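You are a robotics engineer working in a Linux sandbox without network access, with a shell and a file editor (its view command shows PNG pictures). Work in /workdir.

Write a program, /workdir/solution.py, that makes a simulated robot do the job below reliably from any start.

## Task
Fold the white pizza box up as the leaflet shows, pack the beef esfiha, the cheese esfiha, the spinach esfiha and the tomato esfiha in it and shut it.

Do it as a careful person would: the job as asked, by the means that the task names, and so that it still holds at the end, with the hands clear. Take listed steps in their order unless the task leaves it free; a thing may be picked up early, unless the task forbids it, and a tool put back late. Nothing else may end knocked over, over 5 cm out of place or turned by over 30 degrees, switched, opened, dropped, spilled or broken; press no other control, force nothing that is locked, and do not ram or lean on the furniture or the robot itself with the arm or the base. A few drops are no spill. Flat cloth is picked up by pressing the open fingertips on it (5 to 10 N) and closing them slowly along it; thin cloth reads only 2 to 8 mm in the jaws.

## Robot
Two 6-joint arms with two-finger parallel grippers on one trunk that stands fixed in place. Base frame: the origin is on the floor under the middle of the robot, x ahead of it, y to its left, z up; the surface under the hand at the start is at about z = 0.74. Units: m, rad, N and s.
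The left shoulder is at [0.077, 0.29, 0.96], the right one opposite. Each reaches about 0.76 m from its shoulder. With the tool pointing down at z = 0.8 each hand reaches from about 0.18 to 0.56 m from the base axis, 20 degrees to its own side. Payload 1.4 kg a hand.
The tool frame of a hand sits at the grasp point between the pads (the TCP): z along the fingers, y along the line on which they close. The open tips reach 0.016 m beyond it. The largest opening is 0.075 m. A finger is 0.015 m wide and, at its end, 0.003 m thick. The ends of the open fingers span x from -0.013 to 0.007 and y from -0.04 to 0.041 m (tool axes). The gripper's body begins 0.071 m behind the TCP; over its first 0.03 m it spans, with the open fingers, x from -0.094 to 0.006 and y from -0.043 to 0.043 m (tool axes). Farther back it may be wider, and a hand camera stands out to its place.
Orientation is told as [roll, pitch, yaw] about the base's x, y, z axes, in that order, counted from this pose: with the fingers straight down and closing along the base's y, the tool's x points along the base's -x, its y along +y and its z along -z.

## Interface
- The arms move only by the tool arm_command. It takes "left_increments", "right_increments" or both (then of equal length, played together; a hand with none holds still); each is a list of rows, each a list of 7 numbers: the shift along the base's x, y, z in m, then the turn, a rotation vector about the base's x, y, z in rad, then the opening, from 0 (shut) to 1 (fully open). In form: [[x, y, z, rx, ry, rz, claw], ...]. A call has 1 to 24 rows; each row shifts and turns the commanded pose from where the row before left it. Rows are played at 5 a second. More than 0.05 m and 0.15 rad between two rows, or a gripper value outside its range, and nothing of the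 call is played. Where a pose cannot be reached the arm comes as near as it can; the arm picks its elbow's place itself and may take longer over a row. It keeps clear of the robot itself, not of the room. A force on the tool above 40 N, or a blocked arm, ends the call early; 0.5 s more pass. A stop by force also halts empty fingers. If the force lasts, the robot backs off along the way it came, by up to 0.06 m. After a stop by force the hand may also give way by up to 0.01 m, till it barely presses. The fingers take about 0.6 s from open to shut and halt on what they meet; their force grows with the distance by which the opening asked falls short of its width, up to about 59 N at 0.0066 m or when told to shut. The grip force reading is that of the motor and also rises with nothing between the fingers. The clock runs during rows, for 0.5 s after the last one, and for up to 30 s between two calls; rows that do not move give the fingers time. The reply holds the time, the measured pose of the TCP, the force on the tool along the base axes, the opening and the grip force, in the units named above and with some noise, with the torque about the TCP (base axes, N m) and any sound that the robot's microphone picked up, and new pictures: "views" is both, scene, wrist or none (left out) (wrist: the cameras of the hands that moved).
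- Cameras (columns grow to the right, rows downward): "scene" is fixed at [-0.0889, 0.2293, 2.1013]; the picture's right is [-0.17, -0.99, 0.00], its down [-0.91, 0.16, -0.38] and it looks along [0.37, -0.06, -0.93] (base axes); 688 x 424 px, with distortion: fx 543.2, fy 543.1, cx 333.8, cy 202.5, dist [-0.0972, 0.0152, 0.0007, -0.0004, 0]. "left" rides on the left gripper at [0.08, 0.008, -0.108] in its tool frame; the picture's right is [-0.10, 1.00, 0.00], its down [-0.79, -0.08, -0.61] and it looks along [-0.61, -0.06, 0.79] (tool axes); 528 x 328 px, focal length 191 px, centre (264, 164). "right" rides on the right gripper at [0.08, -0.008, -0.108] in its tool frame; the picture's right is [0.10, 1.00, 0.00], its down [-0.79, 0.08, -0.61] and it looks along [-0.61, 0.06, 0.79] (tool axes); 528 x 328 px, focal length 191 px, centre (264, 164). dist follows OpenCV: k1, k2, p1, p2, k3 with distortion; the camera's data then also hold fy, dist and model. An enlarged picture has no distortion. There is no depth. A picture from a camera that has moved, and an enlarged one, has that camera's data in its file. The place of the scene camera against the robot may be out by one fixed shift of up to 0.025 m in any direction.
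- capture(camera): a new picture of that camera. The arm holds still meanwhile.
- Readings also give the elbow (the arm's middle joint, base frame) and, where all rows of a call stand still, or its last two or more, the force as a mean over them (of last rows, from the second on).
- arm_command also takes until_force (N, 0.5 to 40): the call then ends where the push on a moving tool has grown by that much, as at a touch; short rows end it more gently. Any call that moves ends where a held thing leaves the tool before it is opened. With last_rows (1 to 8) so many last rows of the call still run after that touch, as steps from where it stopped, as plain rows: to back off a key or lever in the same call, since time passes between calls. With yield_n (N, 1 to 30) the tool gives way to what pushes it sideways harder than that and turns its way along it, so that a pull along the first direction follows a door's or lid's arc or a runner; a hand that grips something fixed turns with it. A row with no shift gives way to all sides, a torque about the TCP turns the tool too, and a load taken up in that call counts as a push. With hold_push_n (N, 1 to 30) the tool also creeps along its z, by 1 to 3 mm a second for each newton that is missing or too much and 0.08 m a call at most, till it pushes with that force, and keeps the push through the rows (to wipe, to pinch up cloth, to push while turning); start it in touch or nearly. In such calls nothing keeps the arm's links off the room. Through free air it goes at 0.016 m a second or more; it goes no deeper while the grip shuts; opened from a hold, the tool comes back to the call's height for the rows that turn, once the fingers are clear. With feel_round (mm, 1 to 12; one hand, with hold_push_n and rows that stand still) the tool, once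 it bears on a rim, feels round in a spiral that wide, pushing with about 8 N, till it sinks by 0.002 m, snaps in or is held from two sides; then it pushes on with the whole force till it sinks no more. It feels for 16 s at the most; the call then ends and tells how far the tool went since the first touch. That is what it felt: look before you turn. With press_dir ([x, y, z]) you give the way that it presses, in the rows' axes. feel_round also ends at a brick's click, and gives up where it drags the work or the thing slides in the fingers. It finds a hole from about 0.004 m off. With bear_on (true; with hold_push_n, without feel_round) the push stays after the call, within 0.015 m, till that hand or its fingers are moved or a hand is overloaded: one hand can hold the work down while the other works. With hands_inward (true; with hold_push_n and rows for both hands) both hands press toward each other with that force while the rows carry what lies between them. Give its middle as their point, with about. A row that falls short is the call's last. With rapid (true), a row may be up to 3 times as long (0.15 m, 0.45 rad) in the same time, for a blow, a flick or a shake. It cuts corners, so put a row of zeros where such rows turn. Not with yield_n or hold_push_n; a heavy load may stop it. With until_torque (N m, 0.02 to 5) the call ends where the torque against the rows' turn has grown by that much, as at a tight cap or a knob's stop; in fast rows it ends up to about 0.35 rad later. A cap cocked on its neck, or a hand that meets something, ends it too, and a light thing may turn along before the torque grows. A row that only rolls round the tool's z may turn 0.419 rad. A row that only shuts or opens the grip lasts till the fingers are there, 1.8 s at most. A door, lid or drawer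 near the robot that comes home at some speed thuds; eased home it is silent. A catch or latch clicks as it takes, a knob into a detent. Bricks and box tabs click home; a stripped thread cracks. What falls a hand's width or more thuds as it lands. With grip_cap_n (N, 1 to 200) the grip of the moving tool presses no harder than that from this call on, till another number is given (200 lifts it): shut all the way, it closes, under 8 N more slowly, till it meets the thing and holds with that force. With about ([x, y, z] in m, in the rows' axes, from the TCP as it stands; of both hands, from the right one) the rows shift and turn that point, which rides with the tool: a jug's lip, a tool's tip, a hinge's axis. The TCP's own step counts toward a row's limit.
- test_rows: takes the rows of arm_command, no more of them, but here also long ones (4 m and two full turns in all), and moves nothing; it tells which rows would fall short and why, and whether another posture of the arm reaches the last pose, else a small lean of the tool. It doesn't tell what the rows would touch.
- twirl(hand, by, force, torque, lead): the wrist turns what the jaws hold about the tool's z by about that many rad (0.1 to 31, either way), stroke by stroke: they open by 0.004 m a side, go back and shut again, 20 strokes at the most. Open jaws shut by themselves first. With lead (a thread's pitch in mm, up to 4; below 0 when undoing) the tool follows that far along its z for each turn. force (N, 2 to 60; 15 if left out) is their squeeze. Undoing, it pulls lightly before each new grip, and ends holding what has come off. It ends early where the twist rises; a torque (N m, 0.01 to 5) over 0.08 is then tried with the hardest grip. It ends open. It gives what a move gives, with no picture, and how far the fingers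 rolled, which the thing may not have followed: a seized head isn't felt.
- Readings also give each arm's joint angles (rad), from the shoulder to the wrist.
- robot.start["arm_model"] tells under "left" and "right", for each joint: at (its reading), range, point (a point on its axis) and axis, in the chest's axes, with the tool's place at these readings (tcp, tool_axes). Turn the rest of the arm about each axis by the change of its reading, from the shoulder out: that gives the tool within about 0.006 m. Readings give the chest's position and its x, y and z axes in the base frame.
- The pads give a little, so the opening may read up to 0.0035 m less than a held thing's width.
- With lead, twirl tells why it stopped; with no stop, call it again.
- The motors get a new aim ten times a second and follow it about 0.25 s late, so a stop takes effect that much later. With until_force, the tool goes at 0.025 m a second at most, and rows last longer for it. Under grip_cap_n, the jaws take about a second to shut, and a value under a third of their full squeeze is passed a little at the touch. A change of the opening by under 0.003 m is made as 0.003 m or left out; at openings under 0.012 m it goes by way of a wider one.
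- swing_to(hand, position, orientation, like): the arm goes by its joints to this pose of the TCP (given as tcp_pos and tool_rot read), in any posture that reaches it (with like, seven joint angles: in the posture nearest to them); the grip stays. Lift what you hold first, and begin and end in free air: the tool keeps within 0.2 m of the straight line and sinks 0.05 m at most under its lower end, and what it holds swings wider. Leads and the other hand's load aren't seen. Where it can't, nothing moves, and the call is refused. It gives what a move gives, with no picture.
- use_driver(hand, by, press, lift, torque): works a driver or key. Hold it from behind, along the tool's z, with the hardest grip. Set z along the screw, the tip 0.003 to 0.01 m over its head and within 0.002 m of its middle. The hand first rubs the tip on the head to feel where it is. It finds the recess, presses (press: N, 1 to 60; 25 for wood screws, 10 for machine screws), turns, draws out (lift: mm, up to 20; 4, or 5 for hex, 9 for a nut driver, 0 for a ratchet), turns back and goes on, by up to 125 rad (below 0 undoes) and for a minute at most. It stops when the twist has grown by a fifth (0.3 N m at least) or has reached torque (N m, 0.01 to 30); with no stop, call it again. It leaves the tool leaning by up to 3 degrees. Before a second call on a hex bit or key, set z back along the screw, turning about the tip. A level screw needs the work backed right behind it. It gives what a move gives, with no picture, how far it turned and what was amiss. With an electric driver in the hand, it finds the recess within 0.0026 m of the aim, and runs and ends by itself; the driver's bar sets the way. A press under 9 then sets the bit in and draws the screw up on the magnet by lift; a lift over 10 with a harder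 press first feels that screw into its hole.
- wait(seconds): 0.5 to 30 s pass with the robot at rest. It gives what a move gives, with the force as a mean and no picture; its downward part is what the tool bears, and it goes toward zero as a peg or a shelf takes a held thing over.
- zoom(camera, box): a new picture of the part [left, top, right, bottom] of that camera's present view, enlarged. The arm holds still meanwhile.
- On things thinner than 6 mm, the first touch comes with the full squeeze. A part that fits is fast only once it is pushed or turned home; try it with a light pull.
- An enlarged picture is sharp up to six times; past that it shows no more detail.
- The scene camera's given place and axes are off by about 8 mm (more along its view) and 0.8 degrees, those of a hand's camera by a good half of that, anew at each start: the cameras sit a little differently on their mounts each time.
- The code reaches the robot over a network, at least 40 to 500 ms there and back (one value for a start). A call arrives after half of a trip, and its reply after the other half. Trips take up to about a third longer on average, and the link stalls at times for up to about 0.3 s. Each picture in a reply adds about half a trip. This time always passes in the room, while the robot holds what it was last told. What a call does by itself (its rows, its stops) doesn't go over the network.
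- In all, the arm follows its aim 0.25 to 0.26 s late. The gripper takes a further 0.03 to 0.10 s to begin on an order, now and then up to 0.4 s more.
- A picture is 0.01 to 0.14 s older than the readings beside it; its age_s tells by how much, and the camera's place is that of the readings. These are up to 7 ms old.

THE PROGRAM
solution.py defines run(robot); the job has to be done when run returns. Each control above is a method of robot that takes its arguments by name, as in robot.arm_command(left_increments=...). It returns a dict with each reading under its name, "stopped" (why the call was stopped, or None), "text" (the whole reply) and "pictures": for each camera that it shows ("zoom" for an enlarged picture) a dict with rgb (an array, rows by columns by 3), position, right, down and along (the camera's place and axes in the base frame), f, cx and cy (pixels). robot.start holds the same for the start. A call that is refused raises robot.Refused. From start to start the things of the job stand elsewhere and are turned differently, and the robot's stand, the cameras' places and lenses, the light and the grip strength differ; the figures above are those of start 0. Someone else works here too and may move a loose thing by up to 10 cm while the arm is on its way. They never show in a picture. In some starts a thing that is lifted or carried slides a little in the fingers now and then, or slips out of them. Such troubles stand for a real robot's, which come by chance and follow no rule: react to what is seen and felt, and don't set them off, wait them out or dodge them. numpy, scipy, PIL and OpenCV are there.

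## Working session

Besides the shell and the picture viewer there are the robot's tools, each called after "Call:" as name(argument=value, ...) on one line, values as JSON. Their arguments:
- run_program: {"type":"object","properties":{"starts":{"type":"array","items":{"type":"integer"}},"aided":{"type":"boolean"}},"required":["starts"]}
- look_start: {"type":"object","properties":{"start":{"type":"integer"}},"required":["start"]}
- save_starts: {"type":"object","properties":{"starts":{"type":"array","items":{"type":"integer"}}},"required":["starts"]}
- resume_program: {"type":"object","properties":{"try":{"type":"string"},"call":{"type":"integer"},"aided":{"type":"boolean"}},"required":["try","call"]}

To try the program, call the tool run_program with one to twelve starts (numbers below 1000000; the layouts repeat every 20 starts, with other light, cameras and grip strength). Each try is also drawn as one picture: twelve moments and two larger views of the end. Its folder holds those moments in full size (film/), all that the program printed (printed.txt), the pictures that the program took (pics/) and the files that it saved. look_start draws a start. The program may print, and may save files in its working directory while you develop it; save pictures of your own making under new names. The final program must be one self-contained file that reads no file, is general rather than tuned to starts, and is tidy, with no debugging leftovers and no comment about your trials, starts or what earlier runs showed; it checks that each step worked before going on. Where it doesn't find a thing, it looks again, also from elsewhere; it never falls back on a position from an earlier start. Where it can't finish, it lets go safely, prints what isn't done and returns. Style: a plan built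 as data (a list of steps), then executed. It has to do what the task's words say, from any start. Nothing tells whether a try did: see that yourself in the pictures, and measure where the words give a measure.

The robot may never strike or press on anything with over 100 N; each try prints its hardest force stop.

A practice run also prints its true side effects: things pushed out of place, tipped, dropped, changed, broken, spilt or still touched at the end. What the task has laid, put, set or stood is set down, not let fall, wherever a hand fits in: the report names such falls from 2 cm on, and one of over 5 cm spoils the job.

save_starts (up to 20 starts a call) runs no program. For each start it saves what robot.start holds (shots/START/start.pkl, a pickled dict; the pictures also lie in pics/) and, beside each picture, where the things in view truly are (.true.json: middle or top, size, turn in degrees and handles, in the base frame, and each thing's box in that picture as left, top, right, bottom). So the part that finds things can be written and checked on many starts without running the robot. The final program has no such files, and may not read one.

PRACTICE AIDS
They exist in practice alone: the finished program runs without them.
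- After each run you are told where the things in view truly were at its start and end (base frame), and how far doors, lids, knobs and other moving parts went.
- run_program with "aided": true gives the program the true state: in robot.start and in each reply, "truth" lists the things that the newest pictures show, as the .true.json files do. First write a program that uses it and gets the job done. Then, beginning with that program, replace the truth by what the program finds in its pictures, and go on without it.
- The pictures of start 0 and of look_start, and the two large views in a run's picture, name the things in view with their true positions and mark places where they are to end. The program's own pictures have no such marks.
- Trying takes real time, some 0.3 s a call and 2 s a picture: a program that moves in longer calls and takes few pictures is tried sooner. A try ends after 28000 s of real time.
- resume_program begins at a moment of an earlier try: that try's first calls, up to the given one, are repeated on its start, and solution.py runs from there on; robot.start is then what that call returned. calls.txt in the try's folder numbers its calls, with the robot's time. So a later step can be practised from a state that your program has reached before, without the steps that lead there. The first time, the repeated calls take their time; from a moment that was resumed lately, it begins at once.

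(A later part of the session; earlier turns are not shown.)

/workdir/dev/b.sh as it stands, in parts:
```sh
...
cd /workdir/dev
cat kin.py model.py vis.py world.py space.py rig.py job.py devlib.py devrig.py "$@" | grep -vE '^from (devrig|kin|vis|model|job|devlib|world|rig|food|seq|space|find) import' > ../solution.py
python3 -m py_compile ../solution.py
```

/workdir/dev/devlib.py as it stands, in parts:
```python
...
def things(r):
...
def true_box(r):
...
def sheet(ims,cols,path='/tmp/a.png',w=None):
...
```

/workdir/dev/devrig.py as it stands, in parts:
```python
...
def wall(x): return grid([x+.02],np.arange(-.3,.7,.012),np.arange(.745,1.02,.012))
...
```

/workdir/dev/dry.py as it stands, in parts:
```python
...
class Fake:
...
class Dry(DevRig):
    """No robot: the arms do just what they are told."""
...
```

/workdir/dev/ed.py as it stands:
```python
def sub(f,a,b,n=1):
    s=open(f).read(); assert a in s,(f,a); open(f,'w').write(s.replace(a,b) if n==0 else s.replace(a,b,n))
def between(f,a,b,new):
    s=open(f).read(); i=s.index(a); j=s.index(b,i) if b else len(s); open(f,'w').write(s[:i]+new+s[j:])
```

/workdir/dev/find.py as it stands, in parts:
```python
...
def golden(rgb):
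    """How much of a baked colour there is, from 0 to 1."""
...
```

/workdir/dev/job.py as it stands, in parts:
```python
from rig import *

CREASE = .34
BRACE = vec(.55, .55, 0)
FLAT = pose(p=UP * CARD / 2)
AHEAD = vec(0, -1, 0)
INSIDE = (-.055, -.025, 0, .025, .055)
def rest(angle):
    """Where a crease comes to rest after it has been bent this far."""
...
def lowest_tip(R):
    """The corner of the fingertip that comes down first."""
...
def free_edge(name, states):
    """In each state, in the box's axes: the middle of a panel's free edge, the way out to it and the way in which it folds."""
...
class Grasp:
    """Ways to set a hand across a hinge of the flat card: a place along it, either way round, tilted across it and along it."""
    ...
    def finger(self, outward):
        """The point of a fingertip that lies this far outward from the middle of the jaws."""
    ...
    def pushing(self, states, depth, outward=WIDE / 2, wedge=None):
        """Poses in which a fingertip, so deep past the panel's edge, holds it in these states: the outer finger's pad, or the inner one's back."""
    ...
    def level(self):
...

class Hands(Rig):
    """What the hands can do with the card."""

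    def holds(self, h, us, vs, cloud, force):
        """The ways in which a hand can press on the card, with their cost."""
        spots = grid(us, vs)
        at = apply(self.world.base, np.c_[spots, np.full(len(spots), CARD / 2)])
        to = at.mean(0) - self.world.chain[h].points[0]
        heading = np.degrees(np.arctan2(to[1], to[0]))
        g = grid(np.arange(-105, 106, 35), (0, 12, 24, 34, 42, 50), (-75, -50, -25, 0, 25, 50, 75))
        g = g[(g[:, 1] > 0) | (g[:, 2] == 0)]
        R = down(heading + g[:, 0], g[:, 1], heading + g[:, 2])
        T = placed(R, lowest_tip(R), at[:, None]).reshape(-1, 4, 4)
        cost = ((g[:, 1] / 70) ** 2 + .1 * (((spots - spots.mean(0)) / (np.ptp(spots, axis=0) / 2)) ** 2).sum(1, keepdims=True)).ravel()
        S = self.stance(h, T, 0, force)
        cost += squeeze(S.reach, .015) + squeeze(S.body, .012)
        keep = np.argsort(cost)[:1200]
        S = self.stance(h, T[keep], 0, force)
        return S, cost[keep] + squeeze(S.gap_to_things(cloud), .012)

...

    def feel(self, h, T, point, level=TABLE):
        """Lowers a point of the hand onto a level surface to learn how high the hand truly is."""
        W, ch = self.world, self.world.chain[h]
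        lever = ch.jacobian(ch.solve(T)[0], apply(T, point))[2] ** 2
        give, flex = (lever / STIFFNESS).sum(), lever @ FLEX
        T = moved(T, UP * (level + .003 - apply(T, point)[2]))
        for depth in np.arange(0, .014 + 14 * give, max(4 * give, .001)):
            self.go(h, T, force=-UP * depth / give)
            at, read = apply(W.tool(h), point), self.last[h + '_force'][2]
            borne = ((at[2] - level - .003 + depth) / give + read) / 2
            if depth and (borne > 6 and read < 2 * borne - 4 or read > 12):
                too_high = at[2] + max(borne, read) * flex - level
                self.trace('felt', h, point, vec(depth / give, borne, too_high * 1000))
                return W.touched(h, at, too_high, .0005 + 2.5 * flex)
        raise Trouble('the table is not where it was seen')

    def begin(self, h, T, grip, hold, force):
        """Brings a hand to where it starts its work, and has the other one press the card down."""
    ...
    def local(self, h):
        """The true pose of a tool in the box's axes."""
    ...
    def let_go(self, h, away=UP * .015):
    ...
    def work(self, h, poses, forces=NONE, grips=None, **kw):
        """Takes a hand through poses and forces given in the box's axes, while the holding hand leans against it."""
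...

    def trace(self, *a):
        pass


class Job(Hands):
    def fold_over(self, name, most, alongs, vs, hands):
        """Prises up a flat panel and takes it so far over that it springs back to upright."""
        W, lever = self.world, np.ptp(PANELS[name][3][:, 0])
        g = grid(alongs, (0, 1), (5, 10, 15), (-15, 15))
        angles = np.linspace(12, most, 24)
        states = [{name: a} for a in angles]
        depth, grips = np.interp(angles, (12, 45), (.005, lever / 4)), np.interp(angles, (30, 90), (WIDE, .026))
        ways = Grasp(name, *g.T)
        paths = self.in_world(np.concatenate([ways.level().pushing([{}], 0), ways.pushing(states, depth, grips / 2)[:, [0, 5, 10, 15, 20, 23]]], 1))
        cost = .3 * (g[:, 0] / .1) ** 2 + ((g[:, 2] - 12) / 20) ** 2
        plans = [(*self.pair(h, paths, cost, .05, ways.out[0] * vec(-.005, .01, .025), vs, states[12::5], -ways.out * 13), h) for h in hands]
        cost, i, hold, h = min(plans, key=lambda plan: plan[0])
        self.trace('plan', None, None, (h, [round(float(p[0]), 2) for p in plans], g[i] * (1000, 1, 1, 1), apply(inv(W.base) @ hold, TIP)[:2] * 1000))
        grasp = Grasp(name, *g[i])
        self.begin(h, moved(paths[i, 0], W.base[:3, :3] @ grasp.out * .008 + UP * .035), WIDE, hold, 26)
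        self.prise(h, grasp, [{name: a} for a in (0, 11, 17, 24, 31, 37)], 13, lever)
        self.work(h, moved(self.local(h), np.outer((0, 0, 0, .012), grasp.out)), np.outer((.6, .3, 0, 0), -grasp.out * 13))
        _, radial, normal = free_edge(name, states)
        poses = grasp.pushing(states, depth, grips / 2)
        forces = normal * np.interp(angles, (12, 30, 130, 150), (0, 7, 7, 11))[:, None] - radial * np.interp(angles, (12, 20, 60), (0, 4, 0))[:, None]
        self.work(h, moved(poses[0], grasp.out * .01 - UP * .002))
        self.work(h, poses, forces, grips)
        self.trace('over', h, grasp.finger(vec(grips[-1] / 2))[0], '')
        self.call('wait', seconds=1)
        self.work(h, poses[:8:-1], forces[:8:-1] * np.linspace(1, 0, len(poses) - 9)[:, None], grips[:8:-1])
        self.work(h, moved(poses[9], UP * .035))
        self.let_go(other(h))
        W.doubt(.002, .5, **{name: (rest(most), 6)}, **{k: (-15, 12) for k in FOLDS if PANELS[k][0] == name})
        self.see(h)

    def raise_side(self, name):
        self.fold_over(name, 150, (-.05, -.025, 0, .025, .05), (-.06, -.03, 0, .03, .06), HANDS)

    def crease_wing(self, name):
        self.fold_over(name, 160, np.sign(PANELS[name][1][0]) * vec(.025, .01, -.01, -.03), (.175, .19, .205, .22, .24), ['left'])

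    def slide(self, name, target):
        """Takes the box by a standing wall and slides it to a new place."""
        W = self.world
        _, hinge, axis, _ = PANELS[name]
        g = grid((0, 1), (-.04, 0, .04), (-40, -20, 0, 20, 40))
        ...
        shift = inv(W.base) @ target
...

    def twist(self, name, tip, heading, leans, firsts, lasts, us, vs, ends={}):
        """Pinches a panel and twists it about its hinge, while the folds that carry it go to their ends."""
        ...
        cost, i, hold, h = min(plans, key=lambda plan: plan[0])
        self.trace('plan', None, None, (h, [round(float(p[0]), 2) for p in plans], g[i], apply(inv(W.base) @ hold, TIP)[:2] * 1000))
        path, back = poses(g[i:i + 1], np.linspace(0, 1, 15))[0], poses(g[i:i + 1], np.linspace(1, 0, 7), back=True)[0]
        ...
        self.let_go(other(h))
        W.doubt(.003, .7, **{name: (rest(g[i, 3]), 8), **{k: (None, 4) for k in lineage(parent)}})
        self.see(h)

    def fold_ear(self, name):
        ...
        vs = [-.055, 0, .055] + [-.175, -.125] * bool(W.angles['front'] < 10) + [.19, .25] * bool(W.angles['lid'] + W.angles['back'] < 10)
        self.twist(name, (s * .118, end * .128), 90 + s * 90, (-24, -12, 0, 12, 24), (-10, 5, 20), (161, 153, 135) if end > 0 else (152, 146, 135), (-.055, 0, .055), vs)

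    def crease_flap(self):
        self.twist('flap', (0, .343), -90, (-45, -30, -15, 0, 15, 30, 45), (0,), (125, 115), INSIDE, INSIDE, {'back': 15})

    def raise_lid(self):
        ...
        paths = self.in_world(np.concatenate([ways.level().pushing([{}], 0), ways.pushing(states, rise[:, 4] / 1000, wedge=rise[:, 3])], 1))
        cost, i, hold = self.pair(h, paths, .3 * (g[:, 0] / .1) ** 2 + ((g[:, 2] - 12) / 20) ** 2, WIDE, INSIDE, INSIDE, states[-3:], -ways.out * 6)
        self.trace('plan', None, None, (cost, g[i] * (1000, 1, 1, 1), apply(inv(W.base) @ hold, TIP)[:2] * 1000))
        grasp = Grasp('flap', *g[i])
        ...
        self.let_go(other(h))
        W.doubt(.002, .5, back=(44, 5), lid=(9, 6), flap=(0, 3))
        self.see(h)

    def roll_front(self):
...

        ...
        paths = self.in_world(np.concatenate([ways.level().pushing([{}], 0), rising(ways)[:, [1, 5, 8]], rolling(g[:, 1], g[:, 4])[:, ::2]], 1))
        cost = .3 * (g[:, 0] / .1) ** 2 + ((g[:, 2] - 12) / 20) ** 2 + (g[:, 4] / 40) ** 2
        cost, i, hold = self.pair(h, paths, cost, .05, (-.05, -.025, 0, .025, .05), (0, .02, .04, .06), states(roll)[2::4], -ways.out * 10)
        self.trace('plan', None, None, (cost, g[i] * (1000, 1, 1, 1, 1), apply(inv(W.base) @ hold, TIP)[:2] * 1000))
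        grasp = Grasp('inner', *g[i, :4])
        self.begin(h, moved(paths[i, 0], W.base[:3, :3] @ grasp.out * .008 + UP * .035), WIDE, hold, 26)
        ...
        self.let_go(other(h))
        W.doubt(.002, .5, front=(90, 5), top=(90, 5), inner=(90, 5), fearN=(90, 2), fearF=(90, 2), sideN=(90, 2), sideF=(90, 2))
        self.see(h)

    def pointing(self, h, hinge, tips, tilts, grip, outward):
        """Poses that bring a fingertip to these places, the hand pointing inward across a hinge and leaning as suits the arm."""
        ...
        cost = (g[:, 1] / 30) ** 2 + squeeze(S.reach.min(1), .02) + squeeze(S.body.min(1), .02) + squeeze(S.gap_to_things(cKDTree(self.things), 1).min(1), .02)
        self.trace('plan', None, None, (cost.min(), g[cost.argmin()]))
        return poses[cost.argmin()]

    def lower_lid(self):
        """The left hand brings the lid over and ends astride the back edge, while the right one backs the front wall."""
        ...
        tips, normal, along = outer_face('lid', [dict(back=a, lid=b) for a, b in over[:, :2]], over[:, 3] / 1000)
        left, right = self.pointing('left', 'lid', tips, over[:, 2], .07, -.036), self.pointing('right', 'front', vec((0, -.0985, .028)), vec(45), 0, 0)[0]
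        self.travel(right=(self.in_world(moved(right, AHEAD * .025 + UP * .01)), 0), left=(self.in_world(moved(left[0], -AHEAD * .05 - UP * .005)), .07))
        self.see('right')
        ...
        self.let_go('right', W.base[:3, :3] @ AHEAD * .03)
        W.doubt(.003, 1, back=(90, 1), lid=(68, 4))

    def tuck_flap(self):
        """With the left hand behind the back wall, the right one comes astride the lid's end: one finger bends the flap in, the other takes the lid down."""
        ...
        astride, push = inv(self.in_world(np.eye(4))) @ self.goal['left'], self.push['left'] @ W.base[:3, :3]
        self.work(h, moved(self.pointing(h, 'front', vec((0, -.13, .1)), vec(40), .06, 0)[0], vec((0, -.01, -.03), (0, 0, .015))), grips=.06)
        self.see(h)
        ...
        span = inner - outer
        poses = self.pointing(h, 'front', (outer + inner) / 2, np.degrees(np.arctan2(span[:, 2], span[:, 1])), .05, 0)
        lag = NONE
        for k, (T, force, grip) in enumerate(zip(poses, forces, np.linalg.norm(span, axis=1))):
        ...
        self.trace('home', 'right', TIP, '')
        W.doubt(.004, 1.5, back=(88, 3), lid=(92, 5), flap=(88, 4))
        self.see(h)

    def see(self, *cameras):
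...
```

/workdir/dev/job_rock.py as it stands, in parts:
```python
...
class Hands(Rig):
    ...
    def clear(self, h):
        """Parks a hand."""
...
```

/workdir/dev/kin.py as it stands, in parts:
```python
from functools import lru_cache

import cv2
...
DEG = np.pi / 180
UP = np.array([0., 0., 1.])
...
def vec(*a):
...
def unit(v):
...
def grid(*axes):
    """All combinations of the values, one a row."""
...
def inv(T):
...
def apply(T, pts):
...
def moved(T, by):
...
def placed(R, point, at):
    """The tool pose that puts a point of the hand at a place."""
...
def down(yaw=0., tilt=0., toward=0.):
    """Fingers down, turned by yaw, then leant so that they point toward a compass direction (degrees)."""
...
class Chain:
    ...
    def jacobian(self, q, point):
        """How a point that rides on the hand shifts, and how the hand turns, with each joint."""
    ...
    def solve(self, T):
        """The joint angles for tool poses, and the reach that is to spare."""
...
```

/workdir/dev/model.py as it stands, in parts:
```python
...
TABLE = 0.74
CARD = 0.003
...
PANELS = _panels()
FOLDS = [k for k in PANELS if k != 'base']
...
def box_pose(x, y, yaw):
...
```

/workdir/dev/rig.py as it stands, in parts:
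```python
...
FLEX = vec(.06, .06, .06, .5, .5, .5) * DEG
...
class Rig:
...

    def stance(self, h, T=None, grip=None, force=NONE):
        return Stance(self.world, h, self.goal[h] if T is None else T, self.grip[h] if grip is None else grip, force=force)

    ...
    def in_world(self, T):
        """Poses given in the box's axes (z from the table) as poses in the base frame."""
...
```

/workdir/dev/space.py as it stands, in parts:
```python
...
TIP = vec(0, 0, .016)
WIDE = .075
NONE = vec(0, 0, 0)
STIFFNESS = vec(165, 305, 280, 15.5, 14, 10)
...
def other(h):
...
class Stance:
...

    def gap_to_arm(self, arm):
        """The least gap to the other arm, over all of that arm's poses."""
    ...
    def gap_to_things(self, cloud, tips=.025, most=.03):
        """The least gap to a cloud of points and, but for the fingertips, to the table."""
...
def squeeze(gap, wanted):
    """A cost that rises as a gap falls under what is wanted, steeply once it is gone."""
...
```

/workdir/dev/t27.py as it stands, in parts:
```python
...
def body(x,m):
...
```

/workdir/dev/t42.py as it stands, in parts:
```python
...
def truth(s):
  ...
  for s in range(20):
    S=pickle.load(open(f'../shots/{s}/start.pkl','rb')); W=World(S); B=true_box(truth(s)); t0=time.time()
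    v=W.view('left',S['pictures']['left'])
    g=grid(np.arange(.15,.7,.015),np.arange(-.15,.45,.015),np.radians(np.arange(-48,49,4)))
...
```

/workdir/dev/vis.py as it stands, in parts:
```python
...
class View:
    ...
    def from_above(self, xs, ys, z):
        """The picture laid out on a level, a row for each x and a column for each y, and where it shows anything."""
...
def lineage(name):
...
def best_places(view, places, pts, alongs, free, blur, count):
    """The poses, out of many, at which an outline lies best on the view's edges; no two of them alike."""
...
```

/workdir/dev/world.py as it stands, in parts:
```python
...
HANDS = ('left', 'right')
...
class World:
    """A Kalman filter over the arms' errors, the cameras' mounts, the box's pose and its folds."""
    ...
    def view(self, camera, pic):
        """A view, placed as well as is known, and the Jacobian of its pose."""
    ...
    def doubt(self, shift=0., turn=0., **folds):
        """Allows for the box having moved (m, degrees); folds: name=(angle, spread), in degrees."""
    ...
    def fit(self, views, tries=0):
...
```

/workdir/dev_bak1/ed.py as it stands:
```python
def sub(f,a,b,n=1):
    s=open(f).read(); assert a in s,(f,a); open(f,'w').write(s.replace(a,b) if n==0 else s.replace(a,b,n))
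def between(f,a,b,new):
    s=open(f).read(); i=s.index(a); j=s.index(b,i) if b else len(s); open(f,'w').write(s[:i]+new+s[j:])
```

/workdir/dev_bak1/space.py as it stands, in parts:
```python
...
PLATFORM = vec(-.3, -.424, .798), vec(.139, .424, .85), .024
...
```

```bash
cd /workdir/dev; python3 - <<'EOF'
from ed import *
between('job.py','    def holds(self','    def feel(self','''    def holds(self, h, us, vs, force):
        """The ways in which a hand can press on the card where it lies on the table, with their cost."""
        spots = grid(us, vs)
        at = apply(self.world.base, np.c_[spots, np.full(len(spots), CARD / 2)])
        heading = self.heading(h, at.mean(0))
        g = grid(np.arange(-105, 106, 35), (0, 12, 24, 34, 42, 50), (-75, -50, -25, 0, 25, 50, 75))
        g = g[(g[:, 1] > 0) | (g[:, 2] == 0)]
        R = down(heading + g[:, 0], g[:, 1], heading + g[:, 2])
        T = placed(R, lowest_tip(R), at[:, None]).reshape(-1, 4, 4)
        off_middle = (((spots - spots.mean(0)) / (np.ptp(spots, axis=0) / 2)) ** 2).sum(1)
        cost = ((g[:, 1] / 70) ** 2 + (.1 * off_middle + squeeze(at[:, 0] - self.near - .01, .005))[:, None]).ravel()
        cost += squeeze(self.world.chain[h].solve(T)[1], .015)
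        keep = np.argsort(cost)[:2500]
        S = self.stance(h, T[keep], 0, force)
        cost = cost[keep] + squeeze(S.reach, .015) / 2 + squeeze(S.body, .012)
        keep = np.argsort(cost)[:1200]
        return S.part(keep), cost[keep]

    def pair(self, h, paths, cost, grip, us, vs, states, push=NONE):
        """Picks one of a working hand's paths, and a pose for the other hand to hold the card down meanwhile, in line with the push."""
        push = self.world.base[:3, :3] @ push
        forces = np.outer(np.arange(paths.shape[1]) < 2, push)
        S = self.stance(h, paths, grip, forces)
        cost = cost + squeeze(S.reach.min(1), .012) + squeeze(np.minimum(S.body.min(1), self.stance(h, paths[:, 0], grip, -UP * 8).body + .006), .01)
        cost += squeeze(S.gap_to_things(cKDTree(self.things), tips=1).min(1), .015)
        if push.any():
            J = self.world.chain[h].jacobian(S.q[:, 0], apply(paths[:, 0], TIP) - unit(push) * WIDE / 2)[:, :3]
            lift = (J * J[:, 2:] * (1 / STIFFNESS + FLEX)).sum(-1)
            cost += np.maximum(lift @ unit(push) / lift[:, 2], 0) ** 2
        best = HOPELESS, 0, None
        if cost.min() > HOPELESS:
            return best
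        holds, hold_cost = self.holds(other(h), us, vs, -UP * 24 - push * BRACE)
        cloud, crowding = self.cloud(*states), np.full(len(hold_cost), np.nan)
        for i in np.argsort(cost)[:25]:
            total = cost[i] + hold_cost + np.cross(apply(holds.T, TIP) - apply(paths[i, 0], TIP), push)[:, 2] ** 2 + np.nan_to_num(crowding)
            for some in np.array_split(np.argsort(total), 12):
                if total[some[0]] > best[0] - .03:
                    break
                total[some] += squeeze(holds.part(some).gap_to_arm(S.part(i)), .02)
                new = some[np.isnan(crowding[some]) & (total[some] < best[0])]
                crowding[new] = squeeze(holds.part(new).gap_to_things(cloud), .012)
                total[new] += crowding[new]
                best = min(best, (total[some].min(), i, holds.T[some[total[some].argmin()]]), key=lambda plan: plan[0])
        return best

    def footing(self, grasp):
        """For each way to take a flat panel's edge: whether the finger has the table under it, and whether it has room beside the table."""
        edge = free_edge(grasp.name, [{}])[0] + grasp.along * grasp.axis
        x = apply(self.world.base, edge[:, None] + grid((-.012, .012), (-.012, .012)) @ np.array([grasp.axis, grasp.out]))[..., 0]
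        return x.min(1) > self.near + .003, x.max(1) < self.near - .003

''')
sub('job.py','CREASE = .34\n','CREASE = .34\nHOPELESS = 30\n')
sub('job.py','from rig import *','from eyes import *')
sub('job.py','class Hands(Rig):','class Hands(Eyes):')
sub('space.py','    def gap_to_arm(self, arm):','''    def part(self, which):
        some = copy(self)
        some.T, some.balls = self.T[which], self.balls[:, which]
        return some

    def gap_to_arm(self, arm):''')
sub('kin.py','from functools import lru_cache\n','from copy import copy\nfrom functools import lru_cache\n')
sub('rig.py','    def stance(self','''    def heading(self, h, at):
        to = at - self.world.chain[h].points[0]
        return np.degrees(np.arctan2(to[1], to[0]))

    def stance(self''')
# fold_over
between('job.py','    def fold_over(self','    def slide(self','''    def fold_over(self, name, most, alongs, vs, hands):
        """Gets under a flat panel's edge and takes the panel so far over that it springs back to upright."""
        W, lever = self.world, np.ptp(PANELS[name][3][:, 0])
        flat, g = W.angles[name] < 10, grid(alongs, (0, 1), (5, 10, 15), (-15, 15))
        on_table, overhangs = self.footing(Grasp(name, *g.T))
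        cost = .3 * (g[:, 0] / .1) ** 2 + ((g[:, 2] - 12) / 20) ** 2 + HOPELESS * (flat & ~on_table & ~overhangs)
        g[:, 2] += 12 * overhangs
        angles = np.linspace(max(W.angles[name] - 8, 12), most, 24)
        states = [{name: a} for a in angles]
        depth, grips = np.interp(angles, (12, 45), (.005, lever / 4)), np.interp(angles, (30, 90), (WIDE, .026))
        ways = Grasp(name, *g.T)
        first = ways.level().pushing([{}] if flat else states[:1], 0 if flat else depth[0])
        paths = self.in_world(np.concatenate([first, ways.pushing(states, depth, grips / 2)[:, [0, 5, 10, 15, 20, 23]]], 1))
        plans = [(*self.pair(h, paths, cost, .05, ways.out[0] * vec(-.005, .01, .025), vs, states[12::5], -ways.out * 13 * flat), h) for h in hands]
        cost, i, hold, h = min(plans, key=lambda plan: plan[0])
        yield cost
        self.trace('plan', None, None, (h, [round(float(p[0]), 2) for p in plans], g[i] * (1000, 1, 1, 1), apply(inv(W.base) @ hold, TIP)[:2] * 1000))
        grasp, cracking = Grasp(name, *g[i]), [{name: a} for a in (0, 11, 17, 24, 31, 37)]
        self.begin(h, moved(paths[i, 0], W.base[:3, :3] @ grasp.out * .008 + UP * .035), WIDE, hold, 26)
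        if flat:
            (self.scoop if overhangs[i] else self.prise)(h, grasp, cracking, 13, lever)
            self.work(h, moved(self.local(h), np.outer((0, 0, 0, .012), grasp.out)), np.outer((.6, .3, 0, 0), -grasp.out * 13))
        _, radial, normal = free_edge(name, states)
        poses = grasp.pushing(states, depth, grips / 2)
        forces = normal * np.interp(angles - angles[0], (0, 18), (0, 1))[:, None] * np.interp(angles, (130, 150), (7, 11))[:, None]
        forces -= radial * np.interp(angles, (12, 20, 60), (0, 4, 0))[:, None] * flat
        self.work(h, moved(poses[0], grasp.out * .01 - UP * .002))
        self.work(h, poses, forces, grips)
        self.trace('over', h, grasp.finger(vec(grips[-1] / 2))[0], '')
        back = np.flatnonzero(angles > 62)[::-1]
        self.work(h, np.r_[poses[[-1] * 4], poses[back]], forces[np.r_[[-1] * 4, back]] * np.r_[[1] * 4, np.linspace(1, 0, len(back))][:, None], grips[np.r_[[-1] * 4, back]])
        self.work(h, moved(poses[back[-1]], UP * .035))
        self.let_go(other(h))
        W.doubt(**{name: (rest(most), 6)}, **{k: (-10, 12) for k in FOLDS if PANELS[k][0] == name})

    def raise_side(self, name):
        return self.fold_over(name, 150, (-.05, -.025, 0, .025, .05), (-.06, -.03, 0, .03, .06), HANDS)

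    def crease_wing(self, name):
        return self.fold_over(name, 160, np.sign(PANELS[name][1][0]) * vec(.025, .01, -.01, -.03), (.175, .19, .205, .22, .24), ['left'])

''')
sub('job.py','    def trace(self, *a):','''    def scoop(self, h, grasp, states, push, lever):
        """Lifts a flat panel that overhangs the table, with a finger's pad under its edge."""
        poses, radial = grasp.level().pushing(states, .009), free_edge(grasp.name, states)[1]
        lifts = np.maximum(CREASE / lever - push * radial[:, 2], 0)
        self.work(h, moved(poses[0], np.outer((10, 10, 3, 0, 0, 0, 0, 0), grasp.out / 1000) + np.outer((.02, 0, 0, 0, 0, 0, 0, 0), UP)), np.outer((0, 0, 0, .2, .4, .6, .8, 1), -grasp.out * push))
        self.work(h, poses, np.outer(lifts, UP) - grasp.out * push)
        self.trace('scoop', h, TIP, np.round((self.local(h) - poses[-1])[:3, 3] * 1000))

    def trace(self, *a):''')
# twist
sub('job.py',"        self.trace('plan', None, None, (h, [round(float(p[0]), 2) for p in plans], g[i], apply","        yield cost\n        self.trace('plan', None, None, (h, [round(float(p[0]), 2) for p in plans], g[i], apply")
sub('job.py',"        W.doubt(.003, .7, **{name: (rest(g[i, 3]), 8), **{k: (None, 4) for k in lineage(parent)}})\n        self.see(h)\n","        W.doubt(**{name: (rest(g[i, 3]), 8), **{k: (None, 4) for k in lineage(parent)}})\n")
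sub('job.py',"        self.twist(name, (s","        return self.twist(name, (s")
sub('job.py',"        self.twist('flap'","        return self.twist('flap'")
# raise_lid
sub('job.py',"        cost, i, hold = self.pair(h, paths, .3 * (g[:, 0] / .1) ** 2 + ((g[:, 2] - 12) / 20) ** 2, WIDE, INSIDE, INSIDE, states[-3:], -ways.out * 6)\n","""        cost = .3 * (g[:, 0] / .1) ** 2 + ((g[:, 2] - 12) / 20) ** 2 + HOPELESS * ~self.footing(ways)[0]
        cost, i, hold = self.pair(h, paths, cost, WIDE, INSIDE, INSIDE, states[-3:], -ways.out * 6)
        yield cost
""")
sub('job.py',"        W.doubt(.002, .5, back=(44, 5), lid=(9, 6), flap=(0, 3))\n        self.see(h)\n","        W.doubt(back=(40, 8), lid=(9, 6), flap=(0, 3))\n")
# roll_front
sub('job.py',"(g[:, 4] / 40) ** 2\n","(g[:, 4] / 40) ** 2 + HOPELESS * ~self.footing(ways)[0]\n")
sub('job.py',"states(roll)[2::4], -ways.out * 10)\n","states(roll)[2::4], -ways.out * 10)\n        yield cost\n")
sub('job.py',"W.doubt(.002, .5, front=(90, 5), top=(90, 5), inner=(90, 5), fearN=(90, 2), fearF=(90, 2), sideN=(90, 2), sideF=(90, 2))\n        self.see(h)\n","W.doubt(front=(90, 3), top=(81, 3), inner=(98, 3), fearN=(90, 2), fearF=(90, 2), sideN=(90, 2), sideF=(90, 2))\n")
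# shut
sub('job.py',"""        self.trace('plan', None, None, (cost.min(), g[cost.argmin()]))
        return poses[cost.argmin()]""","        return cost.min(), poses[cost.argmin()]")
sub('job.py',"    def lower_lid(self):","    def shut(self):")
sub('job.py',"        left, right = self.pointing('left', 'lid', tips, over[:, 2], .07, -.036), self.pointing('right', 'front', vec((0, -.0985, .028)), vec(45), 0, 0)[0]\n","""        cost, left = self.pointing('left', 'lid', tips, over[:, 2], .07, -.036)
        right = self.pointing('right', 'front', vec((0, -.0985, .028)), vec(45), 0, 0)[1][0]
        yield cost + self.pointing('right', 'front', vec((0, -.13, .11), (0, -.07, .11), (0, -.08, .04)), vec(40, 12, 14), .06, 0)[0]
""")
sub('job.py',"lid=(68, 4))\n","lid=(68, 4))\n        self.tuck_flap()\n")
sub('job.py',"vec(40), .06, 0)[0], vec((0, -.01","vec(40), .06, 0)[1][0], vec((0, -.01")
sub('job.py',"span[:, 1])), .05, 0)\n","span[:, 1])), .05, 0)[1]\n")
between('job.py',"        W.doubt(.004, 1.5, back=(88, 3), lid=(92, 5)",None,"        W.doubt(back=(88, 3), lid=(93, 4), flap=(86, 4))\n")
EOF
cat > eyes.py <<'EOF'
from rig import *
from find import *


class Eyes(Rig):
    pass
EOF
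cat > scan.py <<'EOF'
from dry import *
def rig(E=.155):
    A=Dry(Fake(17),resume='/workdir/runs/049_start17/state_223.pkl'); table(A,E); return A
def table(A,E): A.near,A.far=E,E+.39; A.things=wall(A.far)
Z=dict.fromkeys(FOLDS,0.); S2={**Z,'sideN':86,'sideF':86}; S4={**S2,'fearN':84,'fearF':84,'bearN':87,'bearF':87}; S5={**S4,'front':90,'top':81,'inner':98}
S6={**S5,'wingN':89,'wingF':89}; S7={**S6,'back':40,'lid':9}; S8={**S7,'back':32,'flap':66}
OPS={'sideF':('raise_side',('sideF',),Z),'sideN':('raise_side',('sideN',),Z),**{k:('fold_ear',(k,),S2) for k in ('fearN','fearF','bearN','bearF')},'front':('roll_front',(),S4),
 'wingF':('crease_wing',('wingF',),S5),'wingN':('crease_wing',('wingN',),S5),'lid':('raise_lid',(),S6),'flap':('crease_flap',(),S7),'shut':('shut',(),S8)}
def cost(A,key,x,y,yaw):
    op,args,st=OPS[key]; A.world.angles=dict(st); A.world.base=box_pose(x,y,yaw*DEG); return next(getattr(A,op)(*args))
EOF
sed -i 's/rig.py job.py/rig.py find.py eyes.py job.py/; s/|space|find)/|space|find|eyes|steps)/' b.sh
cat > t45.py <<'EOF'
from scan import *
A=rig()
for k in OPS:
    t=time.time(); c=cost(A,k,.355,.12,0); print(k,'%.2f %.1fs'%(c,time.time()-t))
EOF
python3 t45.py
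```

```text
sideF 3.32 0.4s
sideN 1.51 2.8s
fearN 1.22 2.2s
fearF 1.37 1.4s
bearN 0.51 0.5s
bearF 1.49 1.0s
front 0.16 0.4s
wingF 1.16 0.4s
wingN 1.27 0.4s
lid 0.94 2.0s
flap 0.36 0.3s
shut 0.65 0.1s
```

```bash
cd /workdir/dev; mkdir -p /tmp/scan; cp *.py /tmp/scan/; cat > /tmp/scan/go.py <<'EOF'
from scan import *
import sys
E=float(sys.argv[1]); A=rig(E); xs=eval(sys.argv[2])
for k in OPS:
    ys=(.04,.10,.16,.22) if k in('wingF','wingN','lid','flap','shut') else (.08,.16,.24)
    print(k,' y',ys,'yaw -15 0 15')
    for x in xs:
        print(' %.2f'%x,' |'.join(''.join('%5.1f'%min(cost(A,k,x,y,a),30) for a in (-15,0,15)) for y in ys).replace('30.0','   -'),flush=True)
EOF
cd /tmp/scan; export OMP_NUM_THREADS=1 OPENBLAS_NUM_THREADS=1; nohup python3 go.py .155 "(.28,.31,.34,.37,.40)" > near.txt 2>&1 &
cd /tmp/scan; export OMP_NUM_THREADS=1 OPENBLAS_NUM_THREADS=1; nohup python3 go.py .305 "(.36,.39,.42,.45,.48,.51)" > far.txt 2>&1 &
cd /workdir/dev; cat > t46.py <<'EOF'
from t42 import *
from find import *
ims=[]
for s in (0,1,6,8,12,13,16,19):
    S=pickle.load(open(f'../shots/{s}/start.pkl','rb')); W=World(S); v=W.view('right',S['pictures']['right'])
    T=things(truth(s)); c=T['esfiha tray']['centre']
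    rgb,seen=v.from_above(c[0]+np.arange(-.18,.18,.0015),c[1]+np.arange(-.18,.18,.0015),.754)
    ims+=[np.uint8(rgb),np.uint8(np.repeat(golden(rgb)[...,None],3,2)*255)]
sheet(ims,8)
EOF
python3 t46.py
```

```text
(no output)
```

View /tmp/a.png

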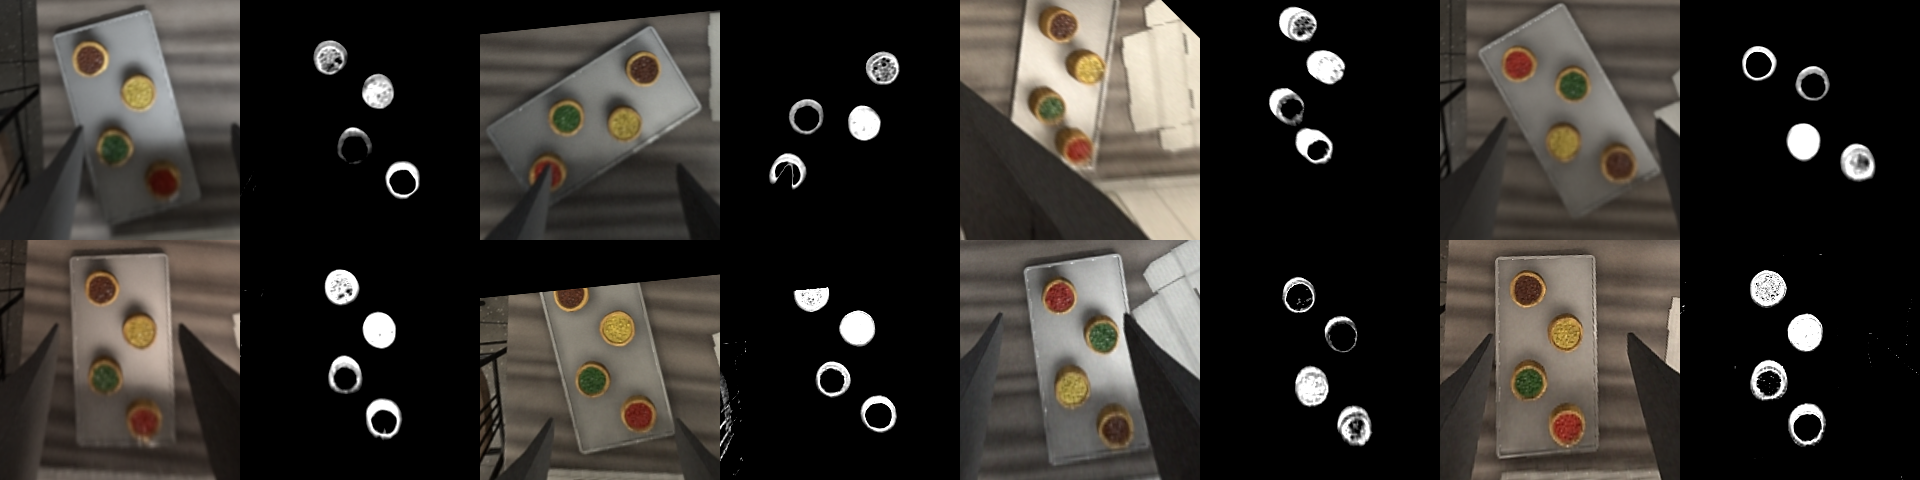

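```bash
cd /workdir/dev; cat > find.py <<'EOF'
from space import *

FOOD_RADIUS, FOOD_HEIGHT, FOOD_FLOOR = .027, .017, TABLE + .004
# The green of each filling against its red.
FILLINGS = {'beef': .58, 'cheese': .86, 'spinach': 1.6, 'tomato': .3}
TRAY = vec(.15, .0775)


def table_limits(views, card):
    """Where the table begins and where the leaflets' stands rise from it: the long steps from dark to bright on either side of the card's middle."""
    xs, ys = np.arange(.1, .95, .002), np.arange(-.25, .62, .005)
    bare = cKDTree(card[:, :2]).query(grid(xs, ys), distance_upper_bound=.012)[0].reshape(len(xs), -1) > 1
    total, count = np.zeros((2, len(xs) - 6))
    for v in views:
        rgb, seen = v.from_above(xs, ys, TABLE)
        light, seen = np.log(rgb.mean(2) + 10), seen & bare
        seen = seen[6:] & seen[:-6]
        total += (np.clip(light[6:] - light[:-6], -.7, .7) * seen).sum(1)
        count += seen.sum(1)
    step, xs = total / (count + 25), xs[3:-3]
    before, behind = step * (xs < card[:, 0].mean() - .04), step * (xs > card[:, 0].max() - .01)
    if behind.max() < .15:
        return None
    return xs[before.argmax()] if before.max() > .28 else PLATFORM[1][0], xs[behind.argmax()]


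def find_food(view, far):
    """The esfihas that a view shows: filling -> place."""
    step = .0015
    xs, ys = np.arange(.12, far + .04, step), np.arange(-.5, .45, step)
    rgb, seen = view.from_above(xs, ys, FOOD_FLOOR + FOOD_HEIGHT * .6)
    light = rgb.sum(2)
    rgb = (rgb + 4) / np.median(rgb[seen & (light >= np.percentile(light[seen], 80))] + 4, axis=0)
    colour = np.clip((.72 - rgb.min(2) / rgb.max(2)) / .2, 0, 1) * seen
    offsets = grid(*[np.arange(-25, 26)] * 2).reshape(51, 51, 2) * step
    r = np.linalg.norm(offsets, axis=2) / FOOD_RADIUS
    disc, round_it = r < .95, (r > 1.15) & (r < 1.35)
    match = cv2.filter2D(np.float32(colour), -1, np.float32(disc / disc.sum() - round_it / round_it.sum()))[25:-25, 25:-25]
    found = {}
    while match.max() > .6:
        i, j = np.unravel_index(match.argmax(), match.shape)
        match[max(i - 25, 0):i + 26, max(j - 25, 0):j + 26] = 0
        patch, weight = rgb[i:i + 51, j:j + 51], colour[i:i + 51, j:j + 51] * (r < 1.2)
        filling, crust = (np.median(patch[part], axis=0) for part in (r < .55, (r > .8) & (r < .95)))
        if seen[i:i + 51, j:j + 51][r < 1].mean() > .93 and .55 < crust[1] / crust[0] < 1 and crust[2] < .8 * crust[1]:
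            name = min(FILLINGS, key=lambda k: abs(np.log(FILLINGS[k] * filling[0] / filling[1])))
            found.setdefault(name, np.r_[(xs[i + 25], ys[j + 25]) + np.tensordot(weight, offsets) / weight.sum(), FOOD_FLOOR])
            DEBUG.append((found[name][:2],filling[1]/filling[0],crust[1]/crust[0],crust[2]/crust[1]))
    return found
DEBUG=[]

def find_tray(view, food):
    """The tray's pose: where its outline lies best on the view's edges, under the esfihas."""
    corners = vec((1, 1), (-1, 1), (-1, -1), (1, -1)) * TRAY
    sides = np.roll(corners, -1, 0) - corners
    pts = (corners[:, None] + sides[:, None] * np.linspace(.08, .92, 20)[:, None]).reshape(-1, 2)
    g = grid(*[np.arange(-.09, .091, .006)] * 2, np.radians(np.arange(-90, 90, 3)))
    places = box_pose(*(g + np.r_[food.mean(0)[:2], 0]).T)
    places = places[(np.abs(apply(inv(places), food)[..., :2]) < TRAY - .02).all((1, 2))]
    along = np.c_[np.repeat(sides, 20, 0), np.zeros(80)]
    return best_places(view, places, np.c_[pts, np.full(80, .005)], along * 5, np.zeros(80, bool), .008, 1)[0] if len(places) else None
EOF
cat > t46.py <<'EOF'
from t42 import *
from find import *
R={k:[] for k in FILLINGS}
for s in range(20):
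    S=pickle.load(open(f'../shots/{s}/start.pkl','rb')); T=things(truth(s)); line=''
    for cam in ('left','right'):
        W=World(S); W.base=true_box(truth(s)); W.doubt(.001,.3)
        f=W.fit([W.view(cam,S['pictures'][cam])],3); v=f.views[0]; DEBUG.clear()
        F=find_food(v,.8); line+=' | %s %.2f '%(cam[0],f.share)
        for k,p in F.items():
            d=np.linalg.norm(p[:2]-T[k+' esfiha']['centre'][:2])*1000; line+='%s%d '%(k[0],d)
        for p,a,b,c in DEBUG:
            k=min(FILLINGS,key=lambda k:np.linalg.norm(p-T[k+' esfiha']['centre'][:2])); R[k].append((a,b,c))
        if cam=='right' and F:
            tr=find_tray(v,np.array(list(F.values()))); t=T['esfiha tray']
            if tr is not None: line+='tray %s %.0f'%(np.round((tr[:2,3]-t['centre'][:2])*1000),(np.degrees(np.arctan2(tr[1,0],tr[0,0]))-t['yaw'])%180-90)
    print(s,line)
np.set_printoptions(precision=2)
for k,r in R.items(): print(k,len(r),np.min(r,0),np.median(r,0),np.max(r,0))
EOF
python3 t46.py
```

```text
0  | l 0.98 c2 b2 s4  | r 0.94 t2 c2 b3 tray [2. 3.] 0
1  | l 0.97 c1 b2 s3 t2  | r 0.94 c0 b1 s1 tray [ 6. -4.] 0
2  | l 0.98 t1 c2 s3  | r 0.95 c1 t2 s0 tray [2. 4.] -1
3  | l 0.96 t1 c1 s5  | r 0.95 c0 t0 b2 tray [1. 0.] 1
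4  | l 0.98 c1 t2 b2 s3  | r 0.95 b207 c0 tray [ 0. -1.] 2
5  | l 0.94 t3 c4  | r 0.88 c0 tray [3. 2.] 0
6  | l 0.91 b2  | r 0.86 c3 b207 tray [-8.  4.] 1
7  | l 0.98 t1 c2 s2 b3  | r 0.92 b2 t0 c3 tray [1. 1.] -2
8  | l 0.96 t3 c4 s8  | r 0.87 c3 t3 b2 tray [0. 5.] 0
9  | l 0.95 c1 b2  | r 0.99 t1 c1 b1 s3 tray [5. 0.] -1Traceback (most recent call last):
  File "/workdir/dev/t46.py", line 15, in <module>
    tr=find_tray(v,np.array(list(F.values()))); t=T['esfiha tray']
                                                  ~^^^^^^^^^^^^^^^
KeyError: 'esfiha tray'
```

```bash
cd /workdir/dev; sed -i "s/if cam=='right' and F:/if cam=='right' and F and 'esfiha tray' in T:/" t46.py; sed -i 's/and .55 < crust\[1\] \/ crust\[0\] < 1 and crust\[2\] < .8 \* crust\[1\]:/and .45 < crust[1] \/ crust[0] < 1.25 and crust[2] < .85 * crust[1]:/' find.py; python3 t46.py | tail -15; cat /tmp/scan/near.txt
```

```text
9  | l 0.95 c1 b2  | r 0.99 t1 c1 b1 s3 tray [5. 0.] -1
10  | l 0.95 c2 b2  | r 0.88 c1 
11  | l 0.96 c2 b2 s4  | r 0.94 t1 c0 s3 tray [-6. -0.] 1
12  | l 0.95 c1 b3  | r 0.89 b207 c3 tray [3. 4.] 0
13  | l 0.96 c0 b211 s3  | r 0.97 t2 c1 s2 tray [4. 2.] -1
14  | l 0.91 c3 b5 s7  | r 0.95 c2 b3 s4 tray [3. 5.] -1
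15  | l 0.94 t2 s3  | r 0.96 c1 t0 b2 tray [4. 3.] 0
16  | l 0.90 t2  | r 0.93 c2 t2 b2 tray [4. 4.] 0
17  | l 0.95 c1 b211 s4  | r 0.92 t2 c1 b1 s2 tray [4. 1.] 1
18  | l 0.93 c1 b3  | r 0.97 t2 c0 b1 s4 tray [4. 0.] 0
19  | l 0.95 c1  | r 0.92 c2 t3 b3 s2 tray [4. 2.] 0
beef 23 [0.58 0.74 0.59] [0.65 0.78 0.64] [0.7  0.82 0.69]
cheese 40 [0.71 0.73 0.54] [0.87 0.81 0.59] [0.9  0.86 0.7 ]
spinach 21 [1.21 0.8  0.55] [1.45 0.84 0.61] [1.52 0.99 0.68]
tomato 28 [0.29 0.57 0.6 ] [0.37 0.69 0.66] [0.64 0.79 0.75]
sideF  y (0.08, 0.16, 0.24) yaw -15 0 15
 0.28   0.7  0.6  0.6 |  0.6  0.5  0.5 |  0.5  0.5  0.4
 0.31   0.7  0.4  0.4 |  0.7  0.4  0.3 |  0.6  0.4  0.3
 0.34   0.6  0.7  0.8 |  0.7  0.7  0.4 |  1.1  0.7  0.4
 0.37   8.4 18.4  1.9 |  1.6 18.7  0.9 |  1.4 20.9  0.9
 0.40     -    - 25.4 | 26.9    - 27.6 | 22.1    - 27.0
sideN  y (0.08, 0.16, 0.24) yaw -15 0 15
 0.28     -    -    - |    -    -    - |    -    -    -
 0.31  17.5    - 26.9 | 17.3    - 24.5 | 17.2    - 28.6
 0.34   0.8  3.0  5.1 |  0.7  2.4  2.0 |  0.6  2.2  1.7
 0.37   0.9  1.3  1.7 |  0.7  0.9  1.4 |  0.6  0.8  1.5
 0.40   0.8  1.1  1.2 |  0.7  0.9  1.3 |  0.6  0.9  1.6
fearN  y (0.08, 0.16, 0.24) yaw -15 0 15
 0.28     -    -  2.6 |    -    -  4.3 |    -    -  3.5
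```

```bash
cd /workdir/dev; python3 - <<'EOF'
from ed import *
sub('find.py',"DEBUG.append((found[name][:2],filling[1]/filling[0],crust[1]/crust[0],crust[2]/crust[1]))","DEBUG.append((vec(xs[i+25],ys[j+25]),*np.log(filling/crust)))")
EOF
python3 t46.py | tail -4
```

```text
beef 27 [-0.75 -0.98 -0.82] [-0.37 -0.53 -0.35] [-0.15 -0.23  0.03]
cheese 37 [ 0.04  0.11 -0.16] [0.16 0.23 0.07] [0.27 0.39 0.28]
spinach 21 [-0.95 -0.35 -0.49] [-0.62 -0.11 -0.15] [-0.41 -0.01  0.01]
tomato 27 [-0.2  -1.05 -0.8 ] [-0.01 -0.57 -0.3 ] [ 0.12 -0.19 -0.04]
```

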